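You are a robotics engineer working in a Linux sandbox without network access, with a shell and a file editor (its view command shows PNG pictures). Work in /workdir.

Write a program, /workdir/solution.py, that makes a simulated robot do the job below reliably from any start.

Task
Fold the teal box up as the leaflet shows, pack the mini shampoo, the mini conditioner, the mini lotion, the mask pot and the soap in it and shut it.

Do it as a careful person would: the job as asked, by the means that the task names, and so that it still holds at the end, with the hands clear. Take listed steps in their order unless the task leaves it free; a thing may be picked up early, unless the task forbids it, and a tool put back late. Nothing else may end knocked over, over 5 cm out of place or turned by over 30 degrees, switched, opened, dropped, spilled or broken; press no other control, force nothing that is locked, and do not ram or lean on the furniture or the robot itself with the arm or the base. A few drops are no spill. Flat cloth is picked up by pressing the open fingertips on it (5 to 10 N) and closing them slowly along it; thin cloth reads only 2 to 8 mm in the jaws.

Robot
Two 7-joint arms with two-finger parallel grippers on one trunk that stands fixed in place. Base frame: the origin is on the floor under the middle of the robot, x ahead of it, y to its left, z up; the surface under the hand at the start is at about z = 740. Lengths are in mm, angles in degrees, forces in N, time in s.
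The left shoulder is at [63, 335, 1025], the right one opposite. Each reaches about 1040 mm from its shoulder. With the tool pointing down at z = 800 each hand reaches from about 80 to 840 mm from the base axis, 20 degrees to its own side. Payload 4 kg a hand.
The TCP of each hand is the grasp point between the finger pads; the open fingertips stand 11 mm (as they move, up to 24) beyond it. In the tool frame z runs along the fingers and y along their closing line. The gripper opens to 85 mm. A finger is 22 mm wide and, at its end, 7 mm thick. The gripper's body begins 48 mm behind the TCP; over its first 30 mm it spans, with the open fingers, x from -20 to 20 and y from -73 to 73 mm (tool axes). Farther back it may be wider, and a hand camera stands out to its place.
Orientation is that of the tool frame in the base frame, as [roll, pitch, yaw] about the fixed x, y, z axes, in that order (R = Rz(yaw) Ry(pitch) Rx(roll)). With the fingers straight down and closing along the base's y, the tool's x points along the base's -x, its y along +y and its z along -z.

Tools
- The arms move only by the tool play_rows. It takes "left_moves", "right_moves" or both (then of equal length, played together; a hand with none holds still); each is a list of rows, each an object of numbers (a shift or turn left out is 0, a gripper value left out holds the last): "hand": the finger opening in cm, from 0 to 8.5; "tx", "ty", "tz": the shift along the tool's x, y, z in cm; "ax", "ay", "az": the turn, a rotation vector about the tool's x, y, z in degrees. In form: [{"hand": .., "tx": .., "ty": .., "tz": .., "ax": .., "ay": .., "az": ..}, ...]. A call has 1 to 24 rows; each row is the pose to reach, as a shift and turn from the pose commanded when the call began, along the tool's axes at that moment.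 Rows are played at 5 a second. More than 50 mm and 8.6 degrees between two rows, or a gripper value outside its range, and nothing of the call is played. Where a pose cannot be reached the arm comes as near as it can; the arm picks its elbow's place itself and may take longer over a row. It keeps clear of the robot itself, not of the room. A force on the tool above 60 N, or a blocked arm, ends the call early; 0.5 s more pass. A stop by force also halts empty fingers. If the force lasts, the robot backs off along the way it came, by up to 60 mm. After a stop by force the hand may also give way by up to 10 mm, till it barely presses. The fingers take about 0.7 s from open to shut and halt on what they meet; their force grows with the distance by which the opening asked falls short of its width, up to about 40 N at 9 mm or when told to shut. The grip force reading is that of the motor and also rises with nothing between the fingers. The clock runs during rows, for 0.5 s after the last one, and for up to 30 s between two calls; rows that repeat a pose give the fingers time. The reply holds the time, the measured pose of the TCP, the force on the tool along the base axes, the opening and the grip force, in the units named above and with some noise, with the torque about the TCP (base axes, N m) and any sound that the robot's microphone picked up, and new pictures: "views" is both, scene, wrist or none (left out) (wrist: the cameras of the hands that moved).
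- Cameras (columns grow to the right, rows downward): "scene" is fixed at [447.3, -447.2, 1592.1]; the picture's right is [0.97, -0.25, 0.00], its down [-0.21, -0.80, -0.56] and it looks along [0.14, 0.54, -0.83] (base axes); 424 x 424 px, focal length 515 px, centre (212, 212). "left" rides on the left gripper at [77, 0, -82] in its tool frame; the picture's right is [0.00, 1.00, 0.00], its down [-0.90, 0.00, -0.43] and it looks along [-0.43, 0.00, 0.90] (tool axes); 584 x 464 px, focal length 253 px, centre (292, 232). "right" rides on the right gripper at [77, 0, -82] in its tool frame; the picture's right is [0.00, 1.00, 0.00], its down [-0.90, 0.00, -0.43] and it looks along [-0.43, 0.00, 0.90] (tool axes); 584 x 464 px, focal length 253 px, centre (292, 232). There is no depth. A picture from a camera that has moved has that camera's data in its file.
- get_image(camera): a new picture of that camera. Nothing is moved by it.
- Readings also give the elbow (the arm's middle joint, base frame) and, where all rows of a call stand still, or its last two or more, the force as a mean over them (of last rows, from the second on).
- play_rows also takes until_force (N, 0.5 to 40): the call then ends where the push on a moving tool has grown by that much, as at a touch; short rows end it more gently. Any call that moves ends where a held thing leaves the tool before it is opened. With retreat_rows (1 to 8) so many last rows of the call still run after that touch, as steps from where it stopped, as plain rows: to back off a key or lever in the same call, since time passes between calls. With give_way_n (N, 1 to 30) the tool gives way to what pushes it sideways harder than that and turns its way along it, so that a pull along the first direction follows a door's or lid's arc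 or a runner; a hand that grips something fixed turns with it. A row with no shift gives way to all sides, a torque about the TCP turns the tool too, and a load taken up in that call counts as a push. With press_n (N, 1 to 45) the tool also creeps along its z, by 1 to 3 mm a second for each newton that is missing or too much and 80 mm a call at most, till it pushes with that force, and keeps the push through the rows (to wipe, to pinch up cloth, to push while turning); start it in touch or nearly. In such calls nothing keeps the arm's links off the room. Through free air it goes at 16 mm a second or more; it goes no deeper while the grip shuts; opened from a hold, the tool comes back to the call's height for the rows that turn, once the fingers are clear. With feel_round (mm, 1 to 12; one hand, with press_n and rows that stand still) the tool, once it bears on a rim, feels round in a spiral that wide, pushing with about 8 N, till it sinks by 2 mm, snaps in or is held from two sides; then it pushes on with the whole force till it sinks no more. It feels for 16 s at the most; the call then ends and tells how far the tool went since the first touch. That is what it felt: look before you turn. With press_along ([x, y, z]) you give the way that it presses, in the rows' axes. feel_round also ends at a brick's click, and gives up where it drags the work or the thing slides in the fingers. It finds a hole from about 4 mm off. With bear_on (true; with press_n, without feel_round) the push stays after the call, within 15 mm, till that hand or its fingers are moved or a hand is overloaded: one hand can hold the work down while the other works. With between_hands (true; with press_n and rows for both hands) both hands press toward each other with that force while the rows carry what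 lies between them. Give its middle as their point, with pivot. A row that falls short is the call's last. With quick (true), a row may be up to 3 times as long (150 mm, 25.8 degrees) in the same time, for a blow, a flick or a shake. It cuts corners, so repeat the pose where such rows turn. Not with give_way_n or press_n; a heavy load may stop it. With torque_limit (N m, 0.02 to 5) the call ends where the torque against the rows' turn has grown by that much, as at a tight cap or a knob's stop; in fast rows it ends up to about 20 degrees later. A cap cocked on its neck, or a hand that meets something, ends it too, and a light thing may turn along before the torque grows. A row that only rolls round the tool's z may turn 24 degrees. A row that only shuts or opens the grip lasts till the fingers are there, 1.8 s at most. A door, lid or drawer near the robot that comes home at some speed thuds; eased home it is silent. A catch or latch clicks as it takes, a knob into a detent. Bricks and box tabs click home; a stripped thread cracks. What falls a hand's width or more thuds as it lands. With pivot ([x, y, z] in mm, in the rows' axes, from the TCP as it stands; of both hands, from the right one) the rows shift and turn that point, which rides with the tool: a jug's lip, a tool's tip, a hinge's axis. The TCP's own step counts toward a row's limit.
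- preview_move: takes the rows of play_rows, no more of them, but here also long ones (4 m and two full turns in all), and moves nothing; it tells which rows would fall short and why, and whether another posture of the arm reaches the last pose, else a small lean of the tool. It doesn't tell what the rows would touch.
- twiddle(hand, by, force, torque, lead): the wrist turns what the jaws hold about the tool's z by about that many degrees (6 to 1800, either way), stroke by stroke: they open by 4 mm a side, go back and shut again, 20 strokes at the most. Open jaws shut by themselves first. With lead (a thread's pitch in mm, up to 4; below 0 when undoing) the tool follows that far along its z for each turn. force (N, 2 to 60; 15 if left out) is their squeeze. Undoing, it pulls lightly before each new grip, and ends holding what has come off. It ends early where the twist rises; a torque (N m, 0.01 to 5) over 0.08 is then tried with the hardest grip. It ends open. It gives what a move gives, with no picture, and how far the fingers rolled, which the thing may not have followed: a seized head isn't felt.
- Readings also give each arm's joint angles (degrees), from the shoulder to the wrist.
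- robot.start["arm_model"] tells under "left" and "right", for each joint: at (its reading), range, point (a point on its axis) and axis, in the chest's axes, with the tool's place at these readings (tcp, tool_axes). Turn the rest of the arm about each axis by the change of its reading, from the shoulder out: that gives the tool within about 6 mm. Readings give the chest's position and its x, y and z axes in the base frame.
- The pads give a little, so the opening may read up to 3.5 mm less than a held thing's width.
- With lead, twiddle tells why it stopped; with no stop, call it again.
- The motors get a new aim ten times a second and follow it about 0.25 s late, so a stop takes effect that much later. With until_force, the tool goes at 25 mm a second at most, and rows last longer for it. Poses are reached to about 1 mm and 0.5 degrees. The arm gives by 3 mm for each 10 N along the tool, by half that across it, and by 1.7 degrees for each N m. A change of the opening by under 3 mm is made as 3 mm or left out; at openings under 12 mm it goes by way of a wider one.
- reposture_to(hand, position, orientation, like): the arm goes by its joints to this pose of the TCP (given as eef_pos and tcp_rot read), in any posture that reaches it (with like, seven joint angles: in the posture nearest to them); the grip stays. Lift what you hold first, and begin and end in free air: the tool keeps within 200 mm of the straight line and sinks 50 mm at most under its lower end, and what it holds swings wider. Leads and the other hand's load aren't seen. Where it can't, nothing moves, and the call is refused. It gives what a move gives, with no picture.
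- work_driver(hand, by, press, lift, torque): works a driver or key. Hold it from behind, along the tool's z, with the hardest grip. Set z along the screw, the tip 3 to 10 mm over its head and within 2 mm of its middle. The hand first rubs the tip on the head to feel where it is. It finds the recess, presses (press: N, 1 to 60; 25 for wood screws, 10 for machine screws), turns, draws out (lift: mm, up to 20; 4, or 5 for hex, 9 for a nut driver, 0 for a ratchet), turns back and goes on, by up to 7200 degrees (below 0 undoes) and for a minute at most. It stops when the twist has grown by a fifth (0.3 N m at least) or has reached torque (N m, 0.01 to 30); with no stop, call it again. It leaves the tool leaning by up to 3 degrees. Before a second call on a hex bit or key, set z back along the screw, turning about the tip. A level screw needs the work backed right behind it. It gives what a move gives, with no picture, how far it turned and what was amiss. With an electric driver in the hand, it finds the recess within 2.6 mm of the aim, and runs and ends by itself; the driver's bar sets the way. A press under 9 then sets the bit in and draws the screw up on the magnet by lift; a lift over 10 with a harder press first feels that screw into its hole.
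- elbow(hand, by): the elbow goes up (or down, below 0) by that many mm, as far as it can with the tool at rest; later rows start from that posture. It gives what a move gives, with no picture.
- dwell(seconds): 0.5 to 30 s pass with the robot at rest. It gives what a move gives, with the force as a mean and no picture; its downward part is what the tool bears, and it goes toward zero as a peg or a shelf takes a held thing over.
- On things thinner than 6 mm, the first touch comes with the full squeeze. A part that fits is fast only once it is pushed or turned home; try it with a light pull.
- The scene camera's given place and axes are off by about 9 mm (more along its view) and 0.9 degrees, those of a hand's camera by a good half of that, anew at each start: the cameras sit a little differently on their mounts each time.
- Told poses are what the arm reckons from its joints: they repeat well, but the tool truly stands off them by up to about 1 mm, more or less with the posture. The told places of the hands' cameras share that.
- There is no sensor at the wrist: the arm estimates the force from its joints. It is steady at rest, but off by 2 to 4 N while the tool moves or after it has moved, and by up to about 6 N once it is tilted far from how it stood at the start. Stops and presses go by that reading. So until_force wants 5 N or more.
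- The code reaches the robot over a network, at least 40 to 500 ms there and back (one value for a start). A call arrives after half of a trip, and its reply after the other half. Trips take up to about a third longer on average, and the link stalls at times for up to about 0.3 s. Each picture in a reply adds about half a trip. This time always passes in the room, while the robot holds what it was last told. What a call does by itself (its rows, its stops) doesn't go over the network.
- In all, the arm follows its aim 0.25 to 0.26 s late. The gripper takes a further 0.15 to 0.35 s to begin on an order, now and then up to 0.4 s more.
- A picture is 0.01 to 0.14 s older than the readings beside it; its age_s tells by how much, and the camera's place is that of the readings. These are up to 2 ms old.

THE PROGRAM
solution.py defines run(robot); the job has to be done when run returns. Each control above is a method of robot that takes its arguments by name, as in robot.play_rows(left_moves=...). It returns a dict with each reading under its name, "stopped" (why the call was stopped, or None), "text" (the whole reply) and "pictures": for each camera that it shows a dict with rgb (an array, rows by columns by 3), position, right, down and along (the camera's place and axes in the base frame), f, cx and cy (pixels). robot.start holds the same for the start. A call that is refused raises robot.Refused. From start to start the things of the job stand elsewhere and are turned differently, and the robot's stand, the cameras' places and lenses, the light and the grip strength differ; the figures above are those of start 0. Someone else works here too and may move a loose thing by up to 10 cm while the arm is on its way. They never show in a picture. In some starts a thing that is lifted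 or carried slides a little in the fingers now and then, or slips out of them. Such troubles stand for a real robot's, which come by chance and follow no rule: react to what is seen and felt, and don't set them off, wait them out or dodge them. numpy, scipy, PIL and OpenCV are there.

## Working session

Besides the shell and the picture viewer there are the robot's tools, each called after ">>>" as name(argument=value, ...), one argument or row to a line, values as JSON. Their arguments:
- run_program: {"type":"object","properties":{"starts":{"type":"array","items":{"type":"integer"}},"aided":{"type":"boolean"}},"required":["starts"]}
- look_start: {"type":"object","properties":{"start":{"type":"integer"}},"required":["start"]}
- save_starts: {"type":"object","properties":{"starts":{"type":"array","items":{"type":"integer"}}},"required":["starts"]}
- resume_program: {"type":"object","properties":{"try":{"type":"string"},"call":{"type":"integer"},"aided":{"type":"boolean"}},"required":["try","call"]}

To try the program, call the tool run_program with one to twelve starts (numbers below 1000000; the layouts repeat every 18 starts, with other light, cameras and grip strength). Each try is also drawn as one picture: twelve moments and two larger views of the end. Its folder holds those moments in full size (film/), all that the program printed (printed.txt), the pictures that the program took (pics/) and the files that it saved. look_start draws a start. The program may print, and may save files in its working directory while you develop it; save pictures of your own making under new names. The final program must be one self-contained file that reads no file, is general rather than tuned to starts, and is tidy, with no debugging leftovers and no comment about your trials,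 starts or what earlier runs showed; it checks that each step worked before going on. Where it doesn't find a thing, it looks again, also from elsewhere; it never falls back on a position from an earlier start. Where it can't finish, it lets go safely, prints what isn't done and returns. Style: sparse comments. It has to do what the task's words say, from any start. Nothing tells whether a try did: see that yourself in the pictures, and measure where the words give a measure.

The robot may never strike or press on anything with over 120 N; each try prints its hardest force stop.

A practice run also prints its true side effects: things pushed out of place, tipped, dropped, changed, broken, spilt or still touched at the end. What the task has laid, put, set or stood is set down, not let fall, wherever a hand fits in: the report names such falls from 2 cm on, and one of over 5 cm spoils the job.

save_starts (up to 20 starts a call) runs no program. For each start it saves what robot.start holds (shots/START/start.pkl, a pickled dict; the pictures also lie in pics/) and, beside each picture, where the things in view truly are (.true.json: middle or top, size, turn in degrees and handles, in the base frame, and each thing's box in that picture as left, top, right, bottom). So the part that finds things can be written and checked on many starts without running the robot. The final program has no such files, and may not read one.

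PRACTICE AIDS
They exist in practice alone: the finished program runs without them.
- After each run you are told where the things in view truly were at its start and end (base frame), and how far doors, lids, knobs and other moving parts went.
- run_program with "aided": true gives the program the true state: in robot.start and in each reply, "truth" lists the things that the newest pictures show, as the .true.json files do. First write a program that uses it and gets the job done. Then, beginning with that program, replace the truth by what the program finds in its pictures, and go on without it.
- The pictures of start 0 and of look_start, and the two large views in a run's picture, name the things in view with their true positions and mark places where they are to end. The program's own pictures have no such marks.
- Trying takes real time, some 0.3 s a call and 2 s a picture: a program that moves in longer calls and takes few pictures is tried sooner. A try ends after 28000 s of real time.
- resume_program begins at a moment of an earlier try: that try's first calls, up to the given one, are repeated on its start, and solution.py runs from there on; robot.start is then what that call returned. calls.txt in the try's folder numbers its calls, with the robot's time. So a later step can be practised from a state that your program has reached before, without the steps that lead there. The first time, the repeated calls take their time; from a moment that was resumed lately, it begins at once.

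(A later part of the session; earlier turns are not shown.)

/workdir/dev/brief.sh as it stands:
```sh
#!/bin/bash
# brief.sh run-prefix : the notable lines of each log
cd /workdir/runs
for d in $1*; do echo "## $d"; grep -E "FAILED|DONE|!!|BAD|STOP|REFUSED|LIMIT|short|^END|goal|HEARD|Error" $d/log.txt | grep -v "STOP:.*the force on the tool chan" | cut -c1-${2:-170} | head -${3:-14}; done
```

```bash
cd /workdir/dev; ./brief.sh 055
```

```text
## 055_start10
   box (371,102,171) edge 179.0 goal (384,65,180)
   !! Trouble there is no room to fold the box
===== FAILED 170   File "solution.py", line 1504, in attempt
    self.clear_way(goal)
END x=371 y=102 yaw=171 z=740
## 055_start11
   box (548,81,54) edge 327.0 goal (458,-65,0)
   60 SEE BAD 9/338 0.1s err(-73,-33,-26)  
   !! Lost the box does not look as expected
   101 SEE BAD 10/314 0.1s err(-57,-12,-17)  
   !! Lost the box does not look as expected
   142 SEE BAD 45/313 0.1s err(-33,-12,-9)  
   !! Lost the box does not look as expected
   171 SEE BAD 37/317 0.1s err(-34,-4,-9)  
   !! Lost the box does not look as expected
===== FAILED 171   File "solution.py", line 1351, in make_room
    self.slide(goal)
END x=489 y=-81 yaw=9 z=740
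## 055_start14
   box (646,68,167) edge 379.0 goal (510,65,180)
   62 SEE BAD 19/293 0.1s err(-68,0,13)  
   !! Lost the box does not look as expected
   90 SEE BAD 38/297 0.1s err(-36,4,8)  
   !! Lost the box does not look as expected
   120 SEE BAD 48/311 0.1s err(-34,4,7)  
   !! Lost the box does not look as expected
   148 SEE BAD 37/309 0.1s err(-31,4,7)  
   !! Lost the box does not look as expected
===== FAILED 148   File "solution.py", line 1351, in make_room
    self.slide(goal)
END x=538 y=63 yaw=173 z=740
## 055_start5
   box (477,-3,203) edge 231.0 goal (446,65,180)
65 t93 put_aside>set_down:1264 R(272,224,5)g49 LIMIT3 
   77 SEE BAD 15/300 0.1s err(-9,32,-13)  
   !! Lost the box does not look as expected
   107 SEE BAD 44/300 0.1s err(-0,3,-3)  
   !! Lost the box does not look as expected
   !! Trouble the blank does not slide to where it can be folded
===== FAILED 178   File "solution.py", line 1642, in run
END x=444 y=64 yaw=-178 z=740
```

```bash
cd /workdir/dev; ls; wc -l *.py; cat job.py
```

```text
base0.py
brief.sh
carton.py
cfg.py
dbg.py
e1.py
e2.py
e3.py
e4.py
e5.py
fold.py
go.sh
items.py
job.py
kin.py
layouts.py
main.py
mk.sh
mos.py
old
r.py
rect.py
rig.py
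see.py
show.sh
t1.py
t2.py
t3.py
t4.py
t5.py
t6.py
t7.py
t8.py
x1.py
x2.py
x3.py
x4.py
x5.py
x6.py
x7.py
x8.py
x9.py
    81 base0.py
    95 carton.py
     1 cfg.py
   139 dbg.py
     9 e1.py
    31 e2.py
    31 e3.py
    30 e4.py
    33 e5.py
   417 fold.py
   109 items.py
   406 job.py
    80 kin.py
    38 layouts.py
    17 main.py
     7 mos.py
    27 r.py
    10 rect.py
   186 rig.py
   217 see.py
    15 t1.py
    67 t2.py
    13 t3.py
    44 t4.py
    16 t5.py
    17 t6.py
    20 t7.py
    15 t8.py
   104 x1.py
    21 x2.py
   136 x3.py
    65 x4.py
    62 x5.py
    28 x6.py
    61 x7.py
   111 x8.py
    57 x9.py
  2816 total


SURVEY_POSTURE = [-18, 23, -41, 90, 17, 75, 130]
WORK_POSTURE = [-18, 23, -41, 102, 17, 60, 61]
WORK_AREAS = [((-205, -140), (205, 280)), ((-125, -195), (125, 325)), ((-45, -250), (45, 450))]
PLACES = [(-48, 35), (48, 35), (-58, -22), (12, -21), (71, -21)]


def rectangle(low, high):
    return [(low[0], low[1]), (high[0], low[1]), (high[0], high[1]), (low[0], high[1])]


def between(start, end, share):
    """The box part of the way from one place to another, turning about the blank's middle."""
    middle = start.at(0, 65) + (end.at(0, 65) - start.at(0, 65)) * share
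    box = start.but({"yaw": start["yaw"] + wrap(end["yaw"] - start["yaw"]) * share})
    x, y, _ = middle - box.way(0, 65)
    return box.but({"x": x, "y": y})


class Handler(Folder):
    """Finds things, and moves the loose ones about the table."""

    def together(self, height, camera, y=290):
        """Both hands go to mirrored places; `camera` is the cameras' side, as (ahead, outward)."""
        rows = {}
        for hand in self.rig.hands:
            tip, R = np.array([470, hand.side * y, self.level(height)]), upright([camera[0], camera[1] * hand.side, 0])
            rows[hand] = hand.rows([(tip, R), (tip, R)])
        self.rig.play(rows)

    def take_posture(self, height, camera, like):
        waiting = [self.rig.right, self.rig.left]
        for hand in waiting * 2:
            if hand in waiting:
                try:
                    hand.reposture([470, hand.side * 290, self.level(height)], upright([camera[0], camera[1] * hand.side, 0]), like)
                    waiting.remove(hand)
                except self.rig.robot.Refused:
                    pass
        if waiting:
            raise Trouble("the arms cannot get into their working posture")

    def survey(self):
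        """Looks all round from two heights; finds the blank, the things to pack, the table's edge and what else is there."""
        rig, box = self.rig, self.box
        for hand in rig.hands:
            hand.opening = 0.0
        rig.play({hand: hand.rows([(np.r_[min(hand.tip()[0], 470), hand.tip()[1], self.level(335)], None)]) for hand in rig.hands},
                 dict.fromkeys(rig.hands, 0.0))
        self.take_posture(325, (-0.9, -0.45), SURVEY_POSTURE)
        pictures = {hand: [rig.picture(hand)] for hand in rig.hands}
        for height, camera in ((325, (0.3, -1)), (325, (1, 0.3)), (325, (0, 1)), (190, (0, 1)), (190, (1, 0)), (190, (0.3, -1))):
            self.together(height, camera)
            for hand in rig.hands:
                pictures[hand].append(rig.picture(hand))
        self.take_posture(220, (0, -1), WORK_POSTURE)
        self.together(220, (1, 0), 330)
        for hand in rig.hands:
            hand.camera = Camera(pictures[hand])
        views = [View(picture, hand.camera) for hand in rig.hands for picture in pictures[hand]]
        search_box(box, views, np.arange(0, 360, 3))
        found, expected = sum(fit(box, views, dict(x=20, y=20, yaw=5), [hand.camera for hand in rig.hands], (16, 10, 6, 3, 2, 2))[1].values())
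        if found < max(100, 0.6 * expected):
            raise Lost("the flat box is not to be seen")
        for item in self.items:
            item.find(views, box, box["z"], (150, -700), (900, 700))
        self.table = Table(views, box, self.items)
        self.fore, self.aft = rig.hands if self.front[1] > 0 else rig.hands[::-1]

    def rest(self, *hands):
        for hand in hands or self.rig.hands:
            hand.travel([440, hand.side * 340, self.level(220)], upright(AHEAD), self.level(self.headroom), gap=0)

    def seek(self, item):
        """Looks for a thing over the whole table, from several sides."""
        self.rest()
        views = []
        for camera in ((1, 0), (0.3, -1), (-0.6, -1), (0.3, -1), (1, 0), (0.3, 1)):
            self.together(325, camera)
            views += self.rig.views()
            if max(item.find(seen, self.box, self.box["z"], (150, -700), (900, 700)) for seen in [views]) > 0.7:
                break
        self.rest()
        if item.xy is None:
            raise Lost(f"the {item.name} is not to be seen")

    def hand_for(self, item):
        return self.rig.left if item.xy[1] > self.box["y"] else self.rig.right

    def walls(self, xy):
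        """How far places are from the walls of the folded box."""
        beyond = np.abs((xy - self.box.at(0, 2)[:2]) @ rot(UP, self.box["yaw"])[:2, :2]) - [116, 72]
        return np.abs(np.linalg.norm(np.maximum(beyond, 0), axis=-1) + np.minimum(beyond.max(-1), 0))

    def grip(self, hand, item):
        """The best way to take a thing: how cramped it is, the place on the table, and the tool's axes."""
        others = [other for other in self.items if other is not item and other.xy is not None]
        options = []
        for yaw in item.yaw + np.arange(0, 360, 180 if item.period > 1 else 15):
            for offset in (0, 10, -10)[:1 + 2 * (item.period > 1)]:
                turn = rot(UP, yaw)
                spot = item.xy + (item.grip + offset) * rot(UP, item.yaw)[:2, 0]
                fingers = spot + np.array([(x, y * (item.width / 2 + 16)) for x in (-9, 0, 9) for y in (1, -1)]) @ turn[:2, :2].T
                body = spot + np.array([(70, 0), (0, 75), (0, -75)]) @ turn[:2, :2].T
                cramped = sum(max(0, 8 - other.distance(fingers).min()) for other in others)
                if self.headroom == OVER_LID:
                    cramped += max(0, 10 - self.walls(fingers).min())
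                cost = 20 * cramped + 5 * max(0, 15 - self.table.room(body).min()) + abs(offset) + abs(wrap(yaw + 25 * hand.side)) / 5
                options.append((cost, cramped, spot, upright(turn[:, 0])))
        _, cramped, spot, R = min(options, key=lambda option: option[0])
        if reach(spot) > 700:
            outward = np.r_[spot - SHOULDER * [1, hand.side], 0]
            R = rot(np.cross(outward, UP), (reach(spot) - 685) / 5) @ R
        return cramped, spot, R

    def approach(self, item):
        """Brings a hand over a thing and looks at it closely, until it is seen where it is expected."""
        for attempt in range(8):
            if item.xy is None:
                self.seek(item)
            hand = self.hand_for(item)
            self.rest(*(other for other in self.rig.hands if other is not hand))
            _, spot, R = self.grip(hand, item)
            height = max(HOVER + 25 * (attempt // 3), self.headroom * (np.abs(self.box.local(np.r_[spot, 0])[:2] - [0, 110]) < 200).all())
            hand.travel(np.r_[spot, self.level(height)], R, self.level(self.headroom), gap=70)
            xy, yaw = item.xy, item.yaw
            score = item.find(self.rig.views(hand), self.box, self.box["z"], xy - 130, xy + 130)
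            if score > 0.7 - 0.04 * attempt and np.linalg.norm(item.xy - xy) < 20 and abs(wrap((item.yaw - yaw) * 360 / item.period)) < 40 * 360 / item.period:
                return hand
            if score < 0.4:
                item.xy = None
        raise Lost(f"the {item.name} is not to be seen from close by")

    def pick(self, item):
        """Takes a thing up; gives the hand, and the way from its fingertips to the middle of the thing's foot."""
        for _ in range(4):
            hand = self.approach(item)
            _, spot, R = self.grip(hand, item)
            inside = self.inside(item)
            low = 7 + 3 * inside + abs(R[2, 1]) * item.width / 2
            hand.travel(np.r_[spot, self.level(HOVER)], R, self.level(HOVER), gap=item.width + (12 if inside else 20))
            hand.go(np.r_[spot, self.level(62 if inside else 34)], step=20)
            if not hand.touch(np.r_[spot, self.level(low)] - hand.aimed_tip(), 8):
                hand.wait(4, gap=12)
                if hand.read("finger_gap") > 16:
                    hand.holding = True
                    return hand, np.r_[item.xy, self.level(3 * inside)] - hand.aimed_tip()
            hand.wait(2, gap=item.width + 16)
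            hand.go(np.r_[spot, self.level(HOVER)], step=20)
        raise Trouble(f"the {item.name} cannot be gripped")

    def inside(self, item):
        return self.headroom == OVER_LID and item.xy is not None and (np.abs(self.box.local(np.r_[item.xy, 0])[:2]) < [104, 60]).all()

    def set_down(self, hand, height):
        """Lowers the held thing until it bears on something, and lets go."""
        hand.touch(UP * (self.level(height - 3) - hand.aimed_tip()[2]), 5)
        hand.holding = False
        hand.wait(3, gap=float(hand.read("finger_gap")) + 9)
        hand.go(np.r_[hand.aimed_tip()[:2], self.level(HOVER)], step=15)

    def put_aside(self, hand, item, offset, keep_off):
        """Takes the held thing to the nearest free place within easy reach that is not in `keep_off`."""
        table, xy = self.table, self.table.plan.xy
        free = (table.distances(~table.bare) > 70) & (table.distances(keep_off) > 55) & (reach(xy) < 640) & (reach(xy) > 250)
        free &= (xy[..., 1] - self.box["y"]) * hand.side > 0
        for other in self.items:
            if other is not item and other.xy is not None:
                free &= other.distance(xy) > 75
        goal = xy[free][np.linalg.norm(xy[free] - item.xy, axis=1).argmin()] if free.any() else item.xy
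        hand.shift(UP * (CARRY - 7), step=12)
        hand.move([(np.r_[goal - offset[:2], hand.aimed_tip()[2]], None), (np.r_[goal, self.level(12)] - offset, None)], step=25)
        self.set_down(hand, -offset[2])
        item.xy = goal

    def work_area(self, box):
        return self.table.plan.shape([[box.at(*corner) for corner in rectangle(*area)] for area in WORK_AREAS])

    def after_slip(self, hand, item):
        item.xy = hand.tip()[:2]
        hand.go(np.r_[hand.aimed_tip()[:2], self.level(HOVER + 30)], step=20)
        hand.wait(3, gap=70)
        item.find(self.rig.views(hand), self.box, self.box["z"], item.xy - 130, item.xy + 130)

    def work_place(self):
        """Where to fold the blank: across the robot, well within reach, its near flaps wholly on the table or wholly off it."""
        box, table = self.box, self.table
        yaw, middle = (180.0, 65.0) if self.fore is self.rig.left else (0.0, -65.0)
        options = []
        for x in table.edge + np.r_[131, 205:340:10]:
            for y in middle + np.arange(-40, 41, 20):
                goal = box.but({"x": x, "y": y, "yaw": yaw})
                far_side = np.array([(x + 185, goal.at(0, along)[1]) for along in range(-120, 331, 15)])
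                swept = np.concatenate([corners for share in (0.2, 0.4, 0.6, 0.8) for corners in footprint(between(box, goal, share))])
                cost = abs(x - 450) * (1 + 2 * (x < 420 or x > 510)) + abs(y - middle) + 25 * (x < table.edge + 150)
                cost += 6 * max(0, 55 - table.room(far_side).min()) + 20 * max(0, 8 - table.room(swept).min())
                options.append((cost, goal))
        return min(options, key=lambda option: option[0])[1]

    def clear_way(self, goal):
        """Moves the things that lie where the blank will slide or the hands will work."""
        plan = self.table.plan
        for _ in range(12):
            swept = plan.shape([corners for share in np.linspace(0, 1, 13) for corners in footprint(between(self.box, goal, share))])
            needed = swept | self.work_area(goal)
            in_way = [item for item in self.items if item.xy is not None and (plan.shape([item.outline(8)]) & needed).any()]
            if not in_way:
                return
            hand, offset = self.pick(in_way[0])
            try:
                self.put_aside(hand, in_way[0], offset, needed)
            except Slipped:
                self.after_slip(hand, in_way[0])
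        raise Trouble("there is no room to fold the box")

    def slide(self, goal):
        """Slides the blank under two fingertips."""
        box, start = self.box, Carton(self.box)
        spots = {}
        for hand, y in ((self.fore, -30), (self.aft, 225)):
            spots[hand] = (next((x for x in (0, -self.near * 45) if box.at(x, y)[0] > self.table.edge + 45), -self.near * 90), y)
            hand.travel(box.at(*spots[hand], HOVER), upright(self.far), self.level(HOVER), gap=0)
        self.look()
        if np.linalg.norm(box.at(0, 65) - start.at(0, 65)) > 15:
            return
        start = Carton(box)

        def poses(hand, share, height):
            there = between(start, goal, share)
            return there.at(*spots[hand], height), rot(UP, there["yaw"] - start["yaw"]) @ upright(start.way(-self.near, 0))

        for way, step in (([(0, 15)], 30), ([(0, 0), (0, 0)], 6), ([(share, 0) for share in np.linspace(0.1, 1, 10)] + [(1, 0)], 12), ([(1, 15), (1, HOVER + 40)], 20)):
            self.rig.play({hand: hand.rows([poses(hand, *point) for point in way], step, 3) for hand in spots})
        box.update(goal)
        self.look()

    def make_room(self):
        for item in self.items:
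            if item.xy is None:
                self.seek(item)
        for _ in range(5):
            goal = self.work_place()
            self.clear_way(goal)
            if (np.abs([self.box["x"] - goal["x"], self.box["y"] - goal["y"], wrap(self.box["yaw"] - goal["yaw"])]) < [6, 22, 2]).all():
                break
            self.slide(goal)
        else:
            raise Trouble("the blank does not slide to where it can be folded")

    def find_box(self):
        """Lifts both hands clear and looks for the box from several sides."""
        self.retire()
        views = []
        for camera in ((1, 0), (0.3, 1), (1, 0), (0.3, -1)):
            self.together(325, camera)
            views += self.rig.views()
        self.rest()
        self.search(views[2:], {name: (self.box[name] - 40, self.box[name] + 40) for name in list(PANELS)[1:] if abs(self.box[name]) > 8})

    def retire(self):
        """Sets down what is held, lets go, and takes both hands clear."""
        self.let_go()
        for hand in self.rig.hands:
            hand.sync()
            if hand.holding:
                self.set_down(hand, 5)
            elif hand.opening == 0 and hand.read("finger_gap") > 2:
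                hand.wait(3, gap=30)
        self.rest()


class Job(Handler):
    """Packs the folded box and shuts it."""

    def place_for(self, item, wanted):
        """The free place in the box that is nearest to the one wanted, with room for the fingers."""
        limit = 106 - item.length / 2
        spots = np.array([(x, y) for x in np.arange(-limit, limit + 1, 2) for y in np.arange(-22, 36, 3)])
        shape = np.concatenate([np.linspace(a, b, 7) for a, b in zip(item.outline(3, (0, 0), 0), np.roll(item.outline(3, (0, 0), 0), 1, 0))]
                               + [[(0, 0)], bar(-11, 11, item.width / 2 + 15)])
        points = (spots[:, None] + shape) @ rot(UP, self.box["yaw"])[:2, :2].T + self.box.at(0, 0)[:2]
        cost = np.linalg.norm(spots - wanted, axis=1)
        for other in self.items:
            if other is not item and self.inside(other):
                cost += 30 * np.maximum(-other.distance(points).min(1), 0)
        return spots[cost.argmin()]

    def way_in(self, hand, wanted):
        """Stops on the way to the box: low over the table, round the raised lid, then over a wall."""
        x, y, _ = self.box.local(hand.aimed_tip())
        far = -self.near
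        if y > 110:
            corner = [(far * 178, 330, CARRY)] * int(x * far < 178 and y > 250)
            return [(x, y, CARRY)] + corner + [(far * 178, 190, CARRY), (far * 178, 110, OVER_WALL), (far * 140, 55, OVER_WALL)]
        if y < -190:
            return [(x, y, CARRY), (x * 0.5, -190, CARRY), (wanted[0], -135, OVER_WALL)]
        return [(x, y, OVER_WALL)] * 2

    def stow(self, hand, item, offset, wanted):
        box, goal = self.box, upright(self.far)
        spin = goal @ hand.aim[1].T
        offset = spin @ offset
        first, second, *others = [box.at(*stop) for stop in self.way_in(hand, wanted)]
        hand.go(first, step=12)
        hand.move(hand.crossing(second, goal, 0) + [(stop, None) for stop in others], step=25)
        hand.go(box.at(*wanted, OVER_WALL - 5) - offset, step=25)
        item.xy, item.yaw = hand.tip()[:2] + offset[:2], item.yaw + np.degrees(np.arctan2(spin[1, 0], spin[0, 0]))
        self.look()
        spot = box.at(*self.place_for(item, wanted), OVER_WALL - 5)
        hand.settle(spot - offset, upright(self.far))
        self.set_down(hand, 3 - offset[2])
        item.xy = spot[:2]
        hand.go(box.at(0, -5, 135), gap=70)
        item.packed = item.find(self.rig.views(hand), box, box["z"] + 3, item.xy - 60, item.xy + 60) > 0.4 and self.inside(item)

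    def pack(self):
        for item, wanted in zip(self.items, PLACES):
            for _ in tries(7, lambda: item.packed, f"the {item.name} does not get into the box"):
                hand, offset = self.pick(item)
                try:
                    if hand.aim[1][2, 2] > -0.999:
                        self.put_aside(hand, item, offset, self.work_area(self.box))
                    else:
                        self.stow(hand, item, offset, wanted)
                except Slipped:
                    self.after_slip(hand, item)

    def corner(self, rise, flap, down):
        """Where two fingertips 42 mm apart touch the flap and the lid, which stands `rise` degrees open, and their slant."""
        placed = self.box.but({"back wall": 90.0, "lid": 90.0 - rise, "lid flap": flap}).placings()
        (flap_turn, flap_shift), (lid_turn, lid_shift) = placed["lid flap"], placed["lid"]
        low = flap_turn @ [0, 270.6 + down, -1.5] + flap_shift
        _, along, depth = lid_turn.T @ (low - lid_shift)
        high = lid_turn @ [0, along - np.sqrt(42 ** 2 - (depth + 1.5) ** 2), -1.5] + lid_shift
        return low, high, np.degrees(np.arctan2((high - low)[2], (high - low) @ self.back))

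    def cap(self, *stage):
        low, high, slant = self.corner(*stage)
        return (low + high) / 2, leaning(self.front, slant, self.far)

    def swing_lid(self):
        """One hand braces the front wall while the other pushes the lid up and over."""
        fore, box = self.fore, self.box
        R = leaning(self.front, 50, self.far)
        fore.travel(against(box.at(0, -79, 34), self.front, R) + 10 * self.front, R, self.level(130), gap=0)
        fore.shift(10 * self.back, step=5)
        stages = ((22, 0, 118, 55), (35, 3, 118, 55), (45, 6, 118, 50), (55, 15, 118, 45), (65, 20, 105, 45), (78, 22, 90, 45),
                  (88, 28, 75, 45), (90, 40, 65, 45), (90, 50, 62, 48), (90, 60, 62, 50), (90, 67, 62, 50))
        self.push_lid(stages)
        fore.shift(self.front * 40, step=10)

    def tuck(self):
        """One hand takes the lid's front corner, bends the flap in behind the front wall and presses the lid home."""
        fore, aft, box = self.fore, self.aft, self.box
        rest = box["lid flap"]
        tip, R = self.cap(28, rest - 15, 18)
        fore.go(box.at(0, -130, 125), R, gap=42)
        fore.go(tip + 8 * UP)
        fore.move([self.cap(24, rest - 10, 18)], step=5)
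        R = leaning(self.back, 35, self.back)
        stop = against(box.at(0, 78, 44), self.back, R)
        aft.shift(8 * UP + 8 * self.back, step=5)
        aft.move([(box.at(0, 110, 75), R), (stop + 25 * self.back, None)])
        aft.go(stop, step=6)
        stages = ((23, 65, 20), (22, 75, 22), (21, 85, 23), (21, 95, 24), (21, 106, 24), (18, 106, 24), (15, 104, 22), (12, 100, 17))
        for stage in stages:
            fore.move([self.cap(*stage)], step=5, turn=4)
        _, high, slant = self.corner(*stages[-1])
        for tilt in slant * np.array([2 / 3, 1 / 3, 0]):
            across = self.back * np.cos(np.radians(tilt)) + UP * np.sin(np.radians(tilt))
            fore.go(high - across * 21, leaning(self.front, tilt, self.far))
        fore.go(high + (box.at(0, -41, 53) - high) * 1.1 - self.back * 21, step=3)
        self.rig.dwell(4)
        aft.shift(self.back * 30, step=6)
        fore.sync()
        fore.shift(12 * UP, step=3)
        fore.shift(60 * UP + self.front * 60)

    def shut(self):
        box = self.box
        self.rest()
        self.look()
        for _ in tries(3, lambda: box["back wall"] + box["lid"] > 170, "the lid does not stay shut"):
            self.press_wall(self.fore, 0)
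            self.let_go()
            self.inspect(self.fore, (0, -110, 150))
            self.swing_lid()
            self.tuck()
            box.update({"back wall": 88.0, "lid": 92.0})
            self.withdraw(self.fore, 200)
            self.rest(self.aft)
            self.look({"lid": (30, 94), "back wall": (34, 90)})
        self.rest()

    def attempt(self, step):
        """Does a step; where the box is not as expected, finds it anew and starts the step again."""
        for _ in range(3):
            try:
                return step()
            except Lost:
                if self.table is not None:
                    self.find_box()
                    if step != self.make_room and self.headroom == HOVER:
                        self.make_room()
        step()
```

```bash
cd /workdir/dev; cat rig.py; cat main.py; cat dbg.py; cat go.sh mk.sh show.sh brief.sh
```

```text
class Trouble(Exception):
    pass


class Lost(Trouble):
    pass


class Slipped(Trouble):
    pass


class Hand:
    """One arm: its readings, and the pose it was last told to take."""

    def __init__(self, rig, name):
        start = rig.robot.start
        self.rig, self.name = rig, name
        self.side = 1.0 if name == "left" else -1.0
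        self.chain = Chain(start["arm_model"][name], np.array(start["chest position"]), start["chest axes"])
        self.aim = self.pose()
        self.opening = min(self.read("finger_gap"), 85.0)
        self.camera = None
        self.unloaded = np.zeros(3)
        self.holding = False

    def read(self, what):
        return np.array(self.rig.last[f"{self.name}_{what}"], float)

    def pose(self):
        return self.read("eef_pos"), Rotation.from_euler("xyz", self.read("tcp_rot"), degrees=True).as_matrix()

    def tip(self):
        p, R = self.pose()
        return p + R[:, 2] * tip_length(self.opening)

    def aimed_tip(self):
        return self.aim[0] + self.aim[1][:, 2] * tip_length(self.opening)

    def along(self, way):
        return (self.aim[1].T @ way).tolist()

    def sync(self, slack=1.2):
        p, R = self.pose()
        if np.linalg.norm(p - self.aim[0]) > slack or np.linalg.norm(rotvec(R.T @ self.aim[1])) > 0.7:
            self.aim = (p, R)

    def rows(self, way, step=40.0, turn=8.0):
        """Cuts a way of (fingertip, orientation) points into rows of TCP poses."""
        tip, R = self.aimed_tip(), self.aim[1]
        length, out = tip_length(self.opening), []
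        for goal, G in way:
            goal, G = tip if goal is None else np.asarray(goal, float), R if G is None else G
            w = rotvec(G @ R.T)
            n = int(np.ceil(max(np.linalg.norm(goal - tip) / step, np.linalg.norm(w) / turn, 1.0) - 1e-6))
            for k in np.arange(1, n + 1) / n:
                Rk = from_rotvec(w * k) @ R
                out.append((tip + (goal - tip) * k - Rk[:, 2] * length, Rk))
            tip, R = goal, G
        return out

    def move(self, way, step=40.0, turn=8.0, gap=None, **options):
        self.opening = self.opening if gap is None else gap
        return self.rig.play({self: self.rows(way, step, turn)}, {self: gap}, **options)

    def go(self, tip=None, R=None, **options):
        return self.move([(tip, R)], **options)

    def shift(self, by, **options):
        return self.go(self.aimed_tip() + by, **options)

    def wait(self, rows=3, **options):
        return self.move([(None, None)] * rows, **options)

    def settle(self, tip, R=None):
        """Moves in free air until the measured fingertip is at `tip`."""
        R = self.aim[1] if R is None else R
        for _ in range(3):
            self.sync()
            if np.linalg.norm(self.tip() - tip) < 1.2:
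                return
            self.go(tip, R, step=15.0)
        if np.linalg.norm(self.tip() - tip) > 4.0:
            raise Trouble(f"the {self.name} hand cannot reach {np.round(tip)}")

    def trace(self, rows, q=None):
        """Joint angles along the rows, and their least margin to a limit (negative: out of reach)."""
        q = self.read("joint angles") if q is None else q
        least = 180.0
        for p, R in rows:
            q, error = self.chain.solve(p, R, q)
            least = min(least, self.chain.margin(q).min() if error < 2.0 else -error)
        return q, least

    def crossing(self, tip, R, height):
        """A way over `height` to a pose, turning the wrist whichever way its joints allow."""
        start, R0 = self.aimed_tip(), self.aim[1]
        a, b = start.copy(), np.array(tip, float)
        a[2], b[2] = max(a[2], height), max(b[2], height)
        yaw = lambda M: np.degrees(np.arctan2(M[1, 0], M[0, 0]))
        short = wrap(yaw(R) - yaw(R0))
        best = None
        for spin in (short, short - np.copysign(360.0, short)):
            tilt = rotvec(rot(UP, -spin) @ R @ R0.T)
            n = int(abs(spin) // 60) + 1
            way = [(a, R0)] * int(a[2] > start[2] + 1)
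            way += [(a + (b - a) * k, rot(UP, spin * k) @ from_rotvec(tilt * k) @ R0) for k in np.arange(1, n + 1) / n]
            way += [(tip, R)] * int(b[2] > tip[2] + 1)
            least = self.trace(self.rows(way, 80.0, 20.0))[1]
            if best is None or least > best[0]:
                best = (least, way)
            if least > 5.0:
                break
        return best[1]

    def travel(self, tip, R, height, gap=None, **options):
        self.sync()
        self.opening = self.opening if gap is None else gap
        self.move(self.crossing(tip, R, height), step=42.0, gap=gap, **options)
        self.settle(np.asarray(tip, float), R)

    def reposture(self, tip, R, like):
        position = np.asarray(tip, float) - R[:, 2] * tip_length(self.opening)
        orientation = Rotation.from_matrix(R).as_euler("xyz", degrees=True)
        self.rig.last = self.rig.robot.reposture_to(hand=self.name, position=position.tolist(), orientation=orientation.tolist(), like=like)
        self.aim = self.pose()

    def touch(self, by, force=5.0):
        """Moves until something is felt; tells whether it was."""
        return bool(self.shift(by, step=10.0, until_force=force)["stopped"])

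    def bear(self, force, lean=(0.0, 0.0, 0.0)):
        """Presses straight down and keeps doing so; `lean` is the sideways push wanted."""
        down = self.along(-UP)
        self.wait(4, press_n=force, press_along=down, bear_on=True)
        for _ in range(3):
            drag = (self.read("force") - self.unloaded + lean) * [1, 1, 0]
            if np.linalg.norm(drag) < 2.5:
                break
            self.move([(self.aimed_tip() + drag / 2.2, None), (None, None)], press_n=force, press_along=down, bear_on=True)


class Rig:
    def __init__(self, robot):
        self.robot, self.last = robot, robot.start
        self.left, self.right = Hand(self, "left"), Hand(self, "right")
        self.hands = (self.left, self.right)
        self.heard = ""

    def dwell(self, seconds):
        self.last = self.robot.dwell(seconds=seconds)

    def picture(self, hand):
        return self.robot.get_image(camera=hand.name)["pictures"][hand.name]

    def views(self, *hands):
        return [View(self.picture(hand), hand.camera) for hand in hands or self.hands]

    def play(self, rows, gaps=None, **options):
        total = max(len(r) for r in rows.values())
        rows = {hand: r + r[-1:] * (total - len(r)) for hand, r in rows.items()}
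        for first in range(0, total, 24):
            call = dict(options)
            for hand, poses in rows.items():
                p0, R0 = hand.aim
                gap = (gaps or {}).get(hand)
                moves = []
                for p, R in poses[first:first + 24]:
                    values = np.r_[R0.T @ (p - p0) / 10.0, rotvec(R0.T @ R)]
                    moves.append({k: round(float(v), 3) for k, v in zip(("tx", "ty", "tz", "ax", "ay", "az"), values)})
                    if gap is not None:
                        moves[-1]["hand"] = round(gap / 10.0, 2)
                call[hand.name + "_moves"] = moves
            self.last = self.robot.play_rows(**call)
            stopped = self.last["stopped"]
            self.heard += str(self.last.get("heard") or "")
            for hand, poses in rows.items():
                hand.aim = hand.pose() if stopped or "press_n" in options else poses[first:first + 24][-1]
                if hand.holding and (hand.read("finger_gap") < 15 or "held thing" in (stopped or "")):
                    hand.holding = False
                    raise Slipped("a thing slipped out of the fingers")
            if stopped:
                break
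        return self.last


def run(robot):
    job = Job(robot)
    steps = [(job.survey, "find the things"), (job.make_room, "make room"), (job.sides, "raise the sides"),
             (job.back_ears, "turn in the back ears"), (job.front_ears, "turn in the front ears"), (job.inner_wall, "crease the inner wall"),
             (job.front_wall, "raise the front wall"), (job.roll, "lock the front wall"), (job.lid_flaps, "fold the lid's flaps"),
             (job.back_wall, "raise the back wall"), (job.pack, "pack the things"), (job.shut, "shut the lid")]
    for index, (step, _) in enumerate(steps):
        try:
            job.attempt(step)
        except (Trouble, robot.Refused) as trouble:
            print(f"Stopped: {trouble}. Not done: {', '.join(what for _, what in steps[index:])}.")
            with suppress(Trouble, robot.Refused):
                job.retire()
            return
    print("The box is folded, packed and shut.")


import sys, pickle, os, time, traceback
np.set_printoptions(precision=0, suppress=True, linewidth=250)
_LOG = open("log.txt", "w")
def log(*a): print(*a, file=_LOG, flush=True)
SHORT = {k: "".join(w[0] for w in k.split()) for k in PANELS}
def fmt(v): return "(" + ",".join("%.0f" % x for x in v) + ")"

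class Spy:
    """Counts and logs the calls."""
    def __init__(self, robot, count=0):
        self._r, self.start, self.Refused, self.count, self.job, self.T, self.shown = robot, robot.start, robot.Refused, count, None, {}, {}
        self.T.update({t["name"]: t for t in robot.start.get("truth", [])})
    def __getattr__(self, name):
        f = getattr(self._r, name)
        def call(**kw):
            self.count += 1
            try:
                r = f(**kw)
            except self.Refused as e:
                log(self.count, name, "REFUSED", str(e)[:200]); raise
            self.T.update({t["name"]: t for t in r.get("truth", [])})
            self.note(name, kw, r)
            return r
        return call
    def true_box(self):
        b = self.T.get("teal box")
        if not b: return None
        box = flat_blank(*b["centre"][:2], b["yaw"], 740.0)
        box.update({k[9:]: v["now"] for k, v in self.T.items() if "now" in v and k.startswith("teal box ")})
        return box
    def changes(self):
        out, tb = [], self.true_box()
        if tb is None: return ""
        now = {SHORT.get(k, k): v for k, v in tb.items()}; now["tilt"] = self.T["teal box"].get("tilt", 0)
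            if abs(v - self.shown.get(k, 0)) >= 1.5:
                self.shown[k] = v; out.append("%s=%.0f" % (k, v))
        for k, v in self.T.items():
            if not k.startswith("teal") and "centre" in v:
                c = np.array(v["centre"] + [v.get("tilt", 0)])
                if k in self.shown and np.abs(c - self.shown[k]).max() >= 3: out.append(k.split()[-1] + fmt(c))
                if k not in self.shown or np.abs(c - self.shown[k]).max() >= 3: self.shown[k] = c
        return " ".join(out)
    def note(self, name, kw, r):
        if name == "get_image": return
        fr = [f for f in traceback.extract_stack()[:-2] if f.name not in ("play", "move", "go", "shift", "wait", "<lambda>", "<module>", "run", "dwell", "call", "<listcomp>") and f.filename.endswith("solution.py")]
        s = "%d t%.0f %s" % (self.count, r["time"], ">".join(f.name for f in fr[-2:]) + ":%d" % fr[-1].lineno if fr else "")
        box = self.job.box
        for h in self.job.rig.hands:
            if h.name + "_moves" in kw or kw.get("hand") == h.name or np.linalg.norm(r[h.name + "_force"]) > 7:
                R = Rotation.from_euler("xyz", r[h.name + "_tcp_rot"], degrees=True).as_matrix()
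                gap = r[h.name + "_finger_gap"]
                s += " %s%s" % (h.name[0].upper() if h.name + "_moves" in kw else h.name[0], fmt(box.local(np.array(r[h.name + "_eef_pos"]) + R[:, 2] * tip_length(max(gap, 0)))))
                F = rot(UP, box["yaw"]).T @ r[h.name + "_force"]
                if np.linalg.norm(F) > 4.5: s += "F" + fmt(F)
                if gap > 3: s += "g%.0f" % gap
                m = h.chain.margin(np.array(r[h.name + "_joint angles"]))
                if m.min() < 4: s += " LIMIT%d" % m.argmin()
        if r.get("stopped"): s += " STOP:" + str(r["stopped"])[:70]
        if r.get("heard"): s += " HEARD:" + str(r["heard"])[:70]
        extra = [l for l in r["text"].split("\n") if not l.startswith(("left_", "right_", "time", "chest", "left joints", "right joints", "taken", "stopped", "heard"))]
        log(s, self.changes(), *[e[:110] for e in extra])

def spy_on_vision(spy):
    refit, find, init = Bench.refit, Item.find, View.__init__
    os.makedirs("looks", exist_ok=True)
    def init2(self, picture, camera):
        init(self, picture, camera); self.picture = picture
    View.__init__ = init2
    def keep(kind, views, box, what):
        pics = [({**v.picture, "rgb": cv2.imencode(".jpg", np.asarray(v.picture["rgb"]), [cv2.IMWRITE_JPEG_QUALITY, 97, cv2.IMWRITE_JPEG_SAMPLING_FACTOR, cv2.IMWRITE_JPEG_SAMPLING_FACTOR_444])[1]}, vars(v.camera)) for v in views]
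        tb = spy.true_box(); path = "looks/%04d_%s.pkl" % (spy.count, kind)
        if not os.path.exists(path): pickle.dump(dict(pics=pics, box=box, what=what, true=tb and dict(tb), T=spy.T), open(path, "wb"))
    def refit2(self, views, ranges):
        keep("refit", views, dict(self.box), ranges)
        t0 = time.time(); ok = refit(self, views, ranges); tb = spy.true_box(); b = self.box
        s = "   %d" % spy.count + " SEE %s %d/%d %.1fs" % ("ok" if ok else "BAD", *sum(self.support.values()), time.time() - t0)
        if tb:
            s += " err" + fmt([b["x"] - tb["x"], b["y"] - tb["y"], wrap(b["yaw"] - tb["yaw"])])
            s += " " + " ".join("%s=%.0f/%.0f" % (SHORT[k], b[k], tb[k]) for k in list(PANELS)[1:] if k in ranges or abs(b[k] - tb[k]) > 4)
        else:
            s += " at" + fmt([b["x"], b["y"], b["yaw"]]) + " " + " ".join("%s=%.0f" % (SHORT[k], b[k]) for k in ranges)
        log(s, spy.changes()); return ok
    def find2(self, views, box, z, low, high):
        if len(views) < 3: keep("find", views, dict(box), (self.name, z, low, high))
        score = find(self, views, box, z, low, high); t = spy.T.get(self.name)
        s = "   %d" % spy.count + " FIND %s %.2f" % (self.name, score)
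        if self.xy is not None:
            s += " at" + fmt([*self.xy, self.yaw])
            if t: s += " err" + fmt([*(self.xy - t["centre"][:2]), (self.yaw - t["yaw"] - 90 * bool(self.cap) + self.period / 2) % self.period - self.period / 2])
        log(s); return score
    Bench.refit, Item.find = refit2, find2
    def made(self, *a): log("   !!", type(self).__name__, *a)
    Trouble.__init__ = made

def save(job, spy, tag):
    hands = {h.name: {k: v for k, v in vars(h).items() if k not in ("rig", "camera", "chain")} | {"camera": vars(h.camera)} for h in job.rig.hands}
    table = {k: v for k, v in vars(job.table).items() if k != "plan"}
    rest = {k: v for k, v in vars(job).items() if k not in ("rig", "table", "items", "box", "fore", "aft", "holder")}
    pickle.dump(dict(count=spy.count, hands=hands, table=table, items=[vars(i) for i in job.items], box=dict(job.box), fore=job.fore.name, holder=job.holder and job.holder.name, rest=rest,
                     start={k: v for k, v in spy.first.items() if k != "pictures"}, last={k: v for k, v in job.rig.last.items() if k != "pictures"}, T=spy.T), open(f"state_{tag}.pkl", "wb"))

def restore(robot, path):
    S = pickle.load(open(path, "rb"))
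    spy = Spy(robot, S["count"]); spy.start = spy.first = S["start"]; spy.T = S["T"]
    job = Job(spy); job.rig.last = S["last"]
    vars(job).update(S["rest"])
    for h in job.rig.hands:
        cam = Camera.__new__(Camera); vars(cam).update(S["hands"][h.name].pop("camera")); vars(h).update(S["hands"][h.name]); h.camera = cam
    job.table = Table.__new__(Table); vars(job.table).update(S["table"]); job.table.plan = Plan((0, -900), (1200, 900), 4.0)
    for i, v in zip(job.items, S["items"]): i.xy, i.yaw, i.packed = v["xy"], v["yaw"], v.get("packed", False)
    job.box.update(S["box"])
    job.fore, job.aft = job.rig.hands if S["fore"] == "left" else job.rig.hands[::-1]
    job.holder = S.get("holder") and getattr(job.rig, S["holder"])
    return spy, job

STEPS = "survey make_room sides back_ears front_ears inner_wall front_wall roll lid_flaps back_wall pack shut".split()

def run(robot):
    steps = STEPS[STEPS.index(FIRST):STEPS.index(LAST) + 1]
    if FIRST == "survey":
        spy = Spy(robot); spy.first = robot.start; job = Job(spy)
    else:
        spy, job = restore(robot, f"/workdir/runs/{FROM}/state_{FIRST}.pkl")
    spy.job = job; spy_on_vision(spy)
    try:
        for step in steps:
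            if step != "survey": save(job, spy, step)
            log("=====", step, "after call", spy.count)
            job.attempt(getattr(job, step))
            if step == "survey": log("   box", fmt([job.box["x"], job.box["y"], job.box["yaw"]]), "edge", job.table.edge, "goal", fmt(list(job.work_place()[k] for k in ("x", "y", "yaw"))))
        save(job, spy, (STEPS + ["end"])[STEPS.index(LAST) + 1])
        log("===== DONE", spy.count, job.rig.last["time"])
    except Exception as e:
        log("===== FAILED", spy.count, "".join(traceback.format_exception(e)[-4:]))
    for c in ("left", "right", "scene"): spy.get_image(camera=c)
    spy.shown = {}; log("END", spy.changes())
#!/bin/bash
# go.sh FIRST LAST [run folder]
cd /workdir/dev
echo "FIRST, LAST, FROM = '$1', '$2', '$3'" > cfg.py
./mk.sh kin.py rig.py carton.py see.py items.py fold.py job.py dbg.py cfg.py
[ -n "$3" ] && grep "===== $1" ../runs/$3/log.txt
true
#!/bin/bash
cd /workdir/dev; cat "$@" > ../solution.py; python3 -m py_compile ../solution.py
#!/bin/bash
# show.sh [sed expression] [run folder]
cd /workdir/runs; d=${2:-$(ls | tail -1)}; echo $d; cut -c1-230 $d/log.txt | sed -n "${1:-p}"
#!/bin/bash
# brief.sh run-prefix : the notable lines of each log
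cd /workdir/runs
for d in $1*; do echo "## $d"; grep -E "FAILED|DONE|!!|BAD|STOP|REFUSED|LIMIT|short|^END|goal|HEARD|Error" $d/log.txt | grep -v "STOP:.*the force on the tool chan" | cut -c1-${2:-170} | head -${3:-14}; done
```

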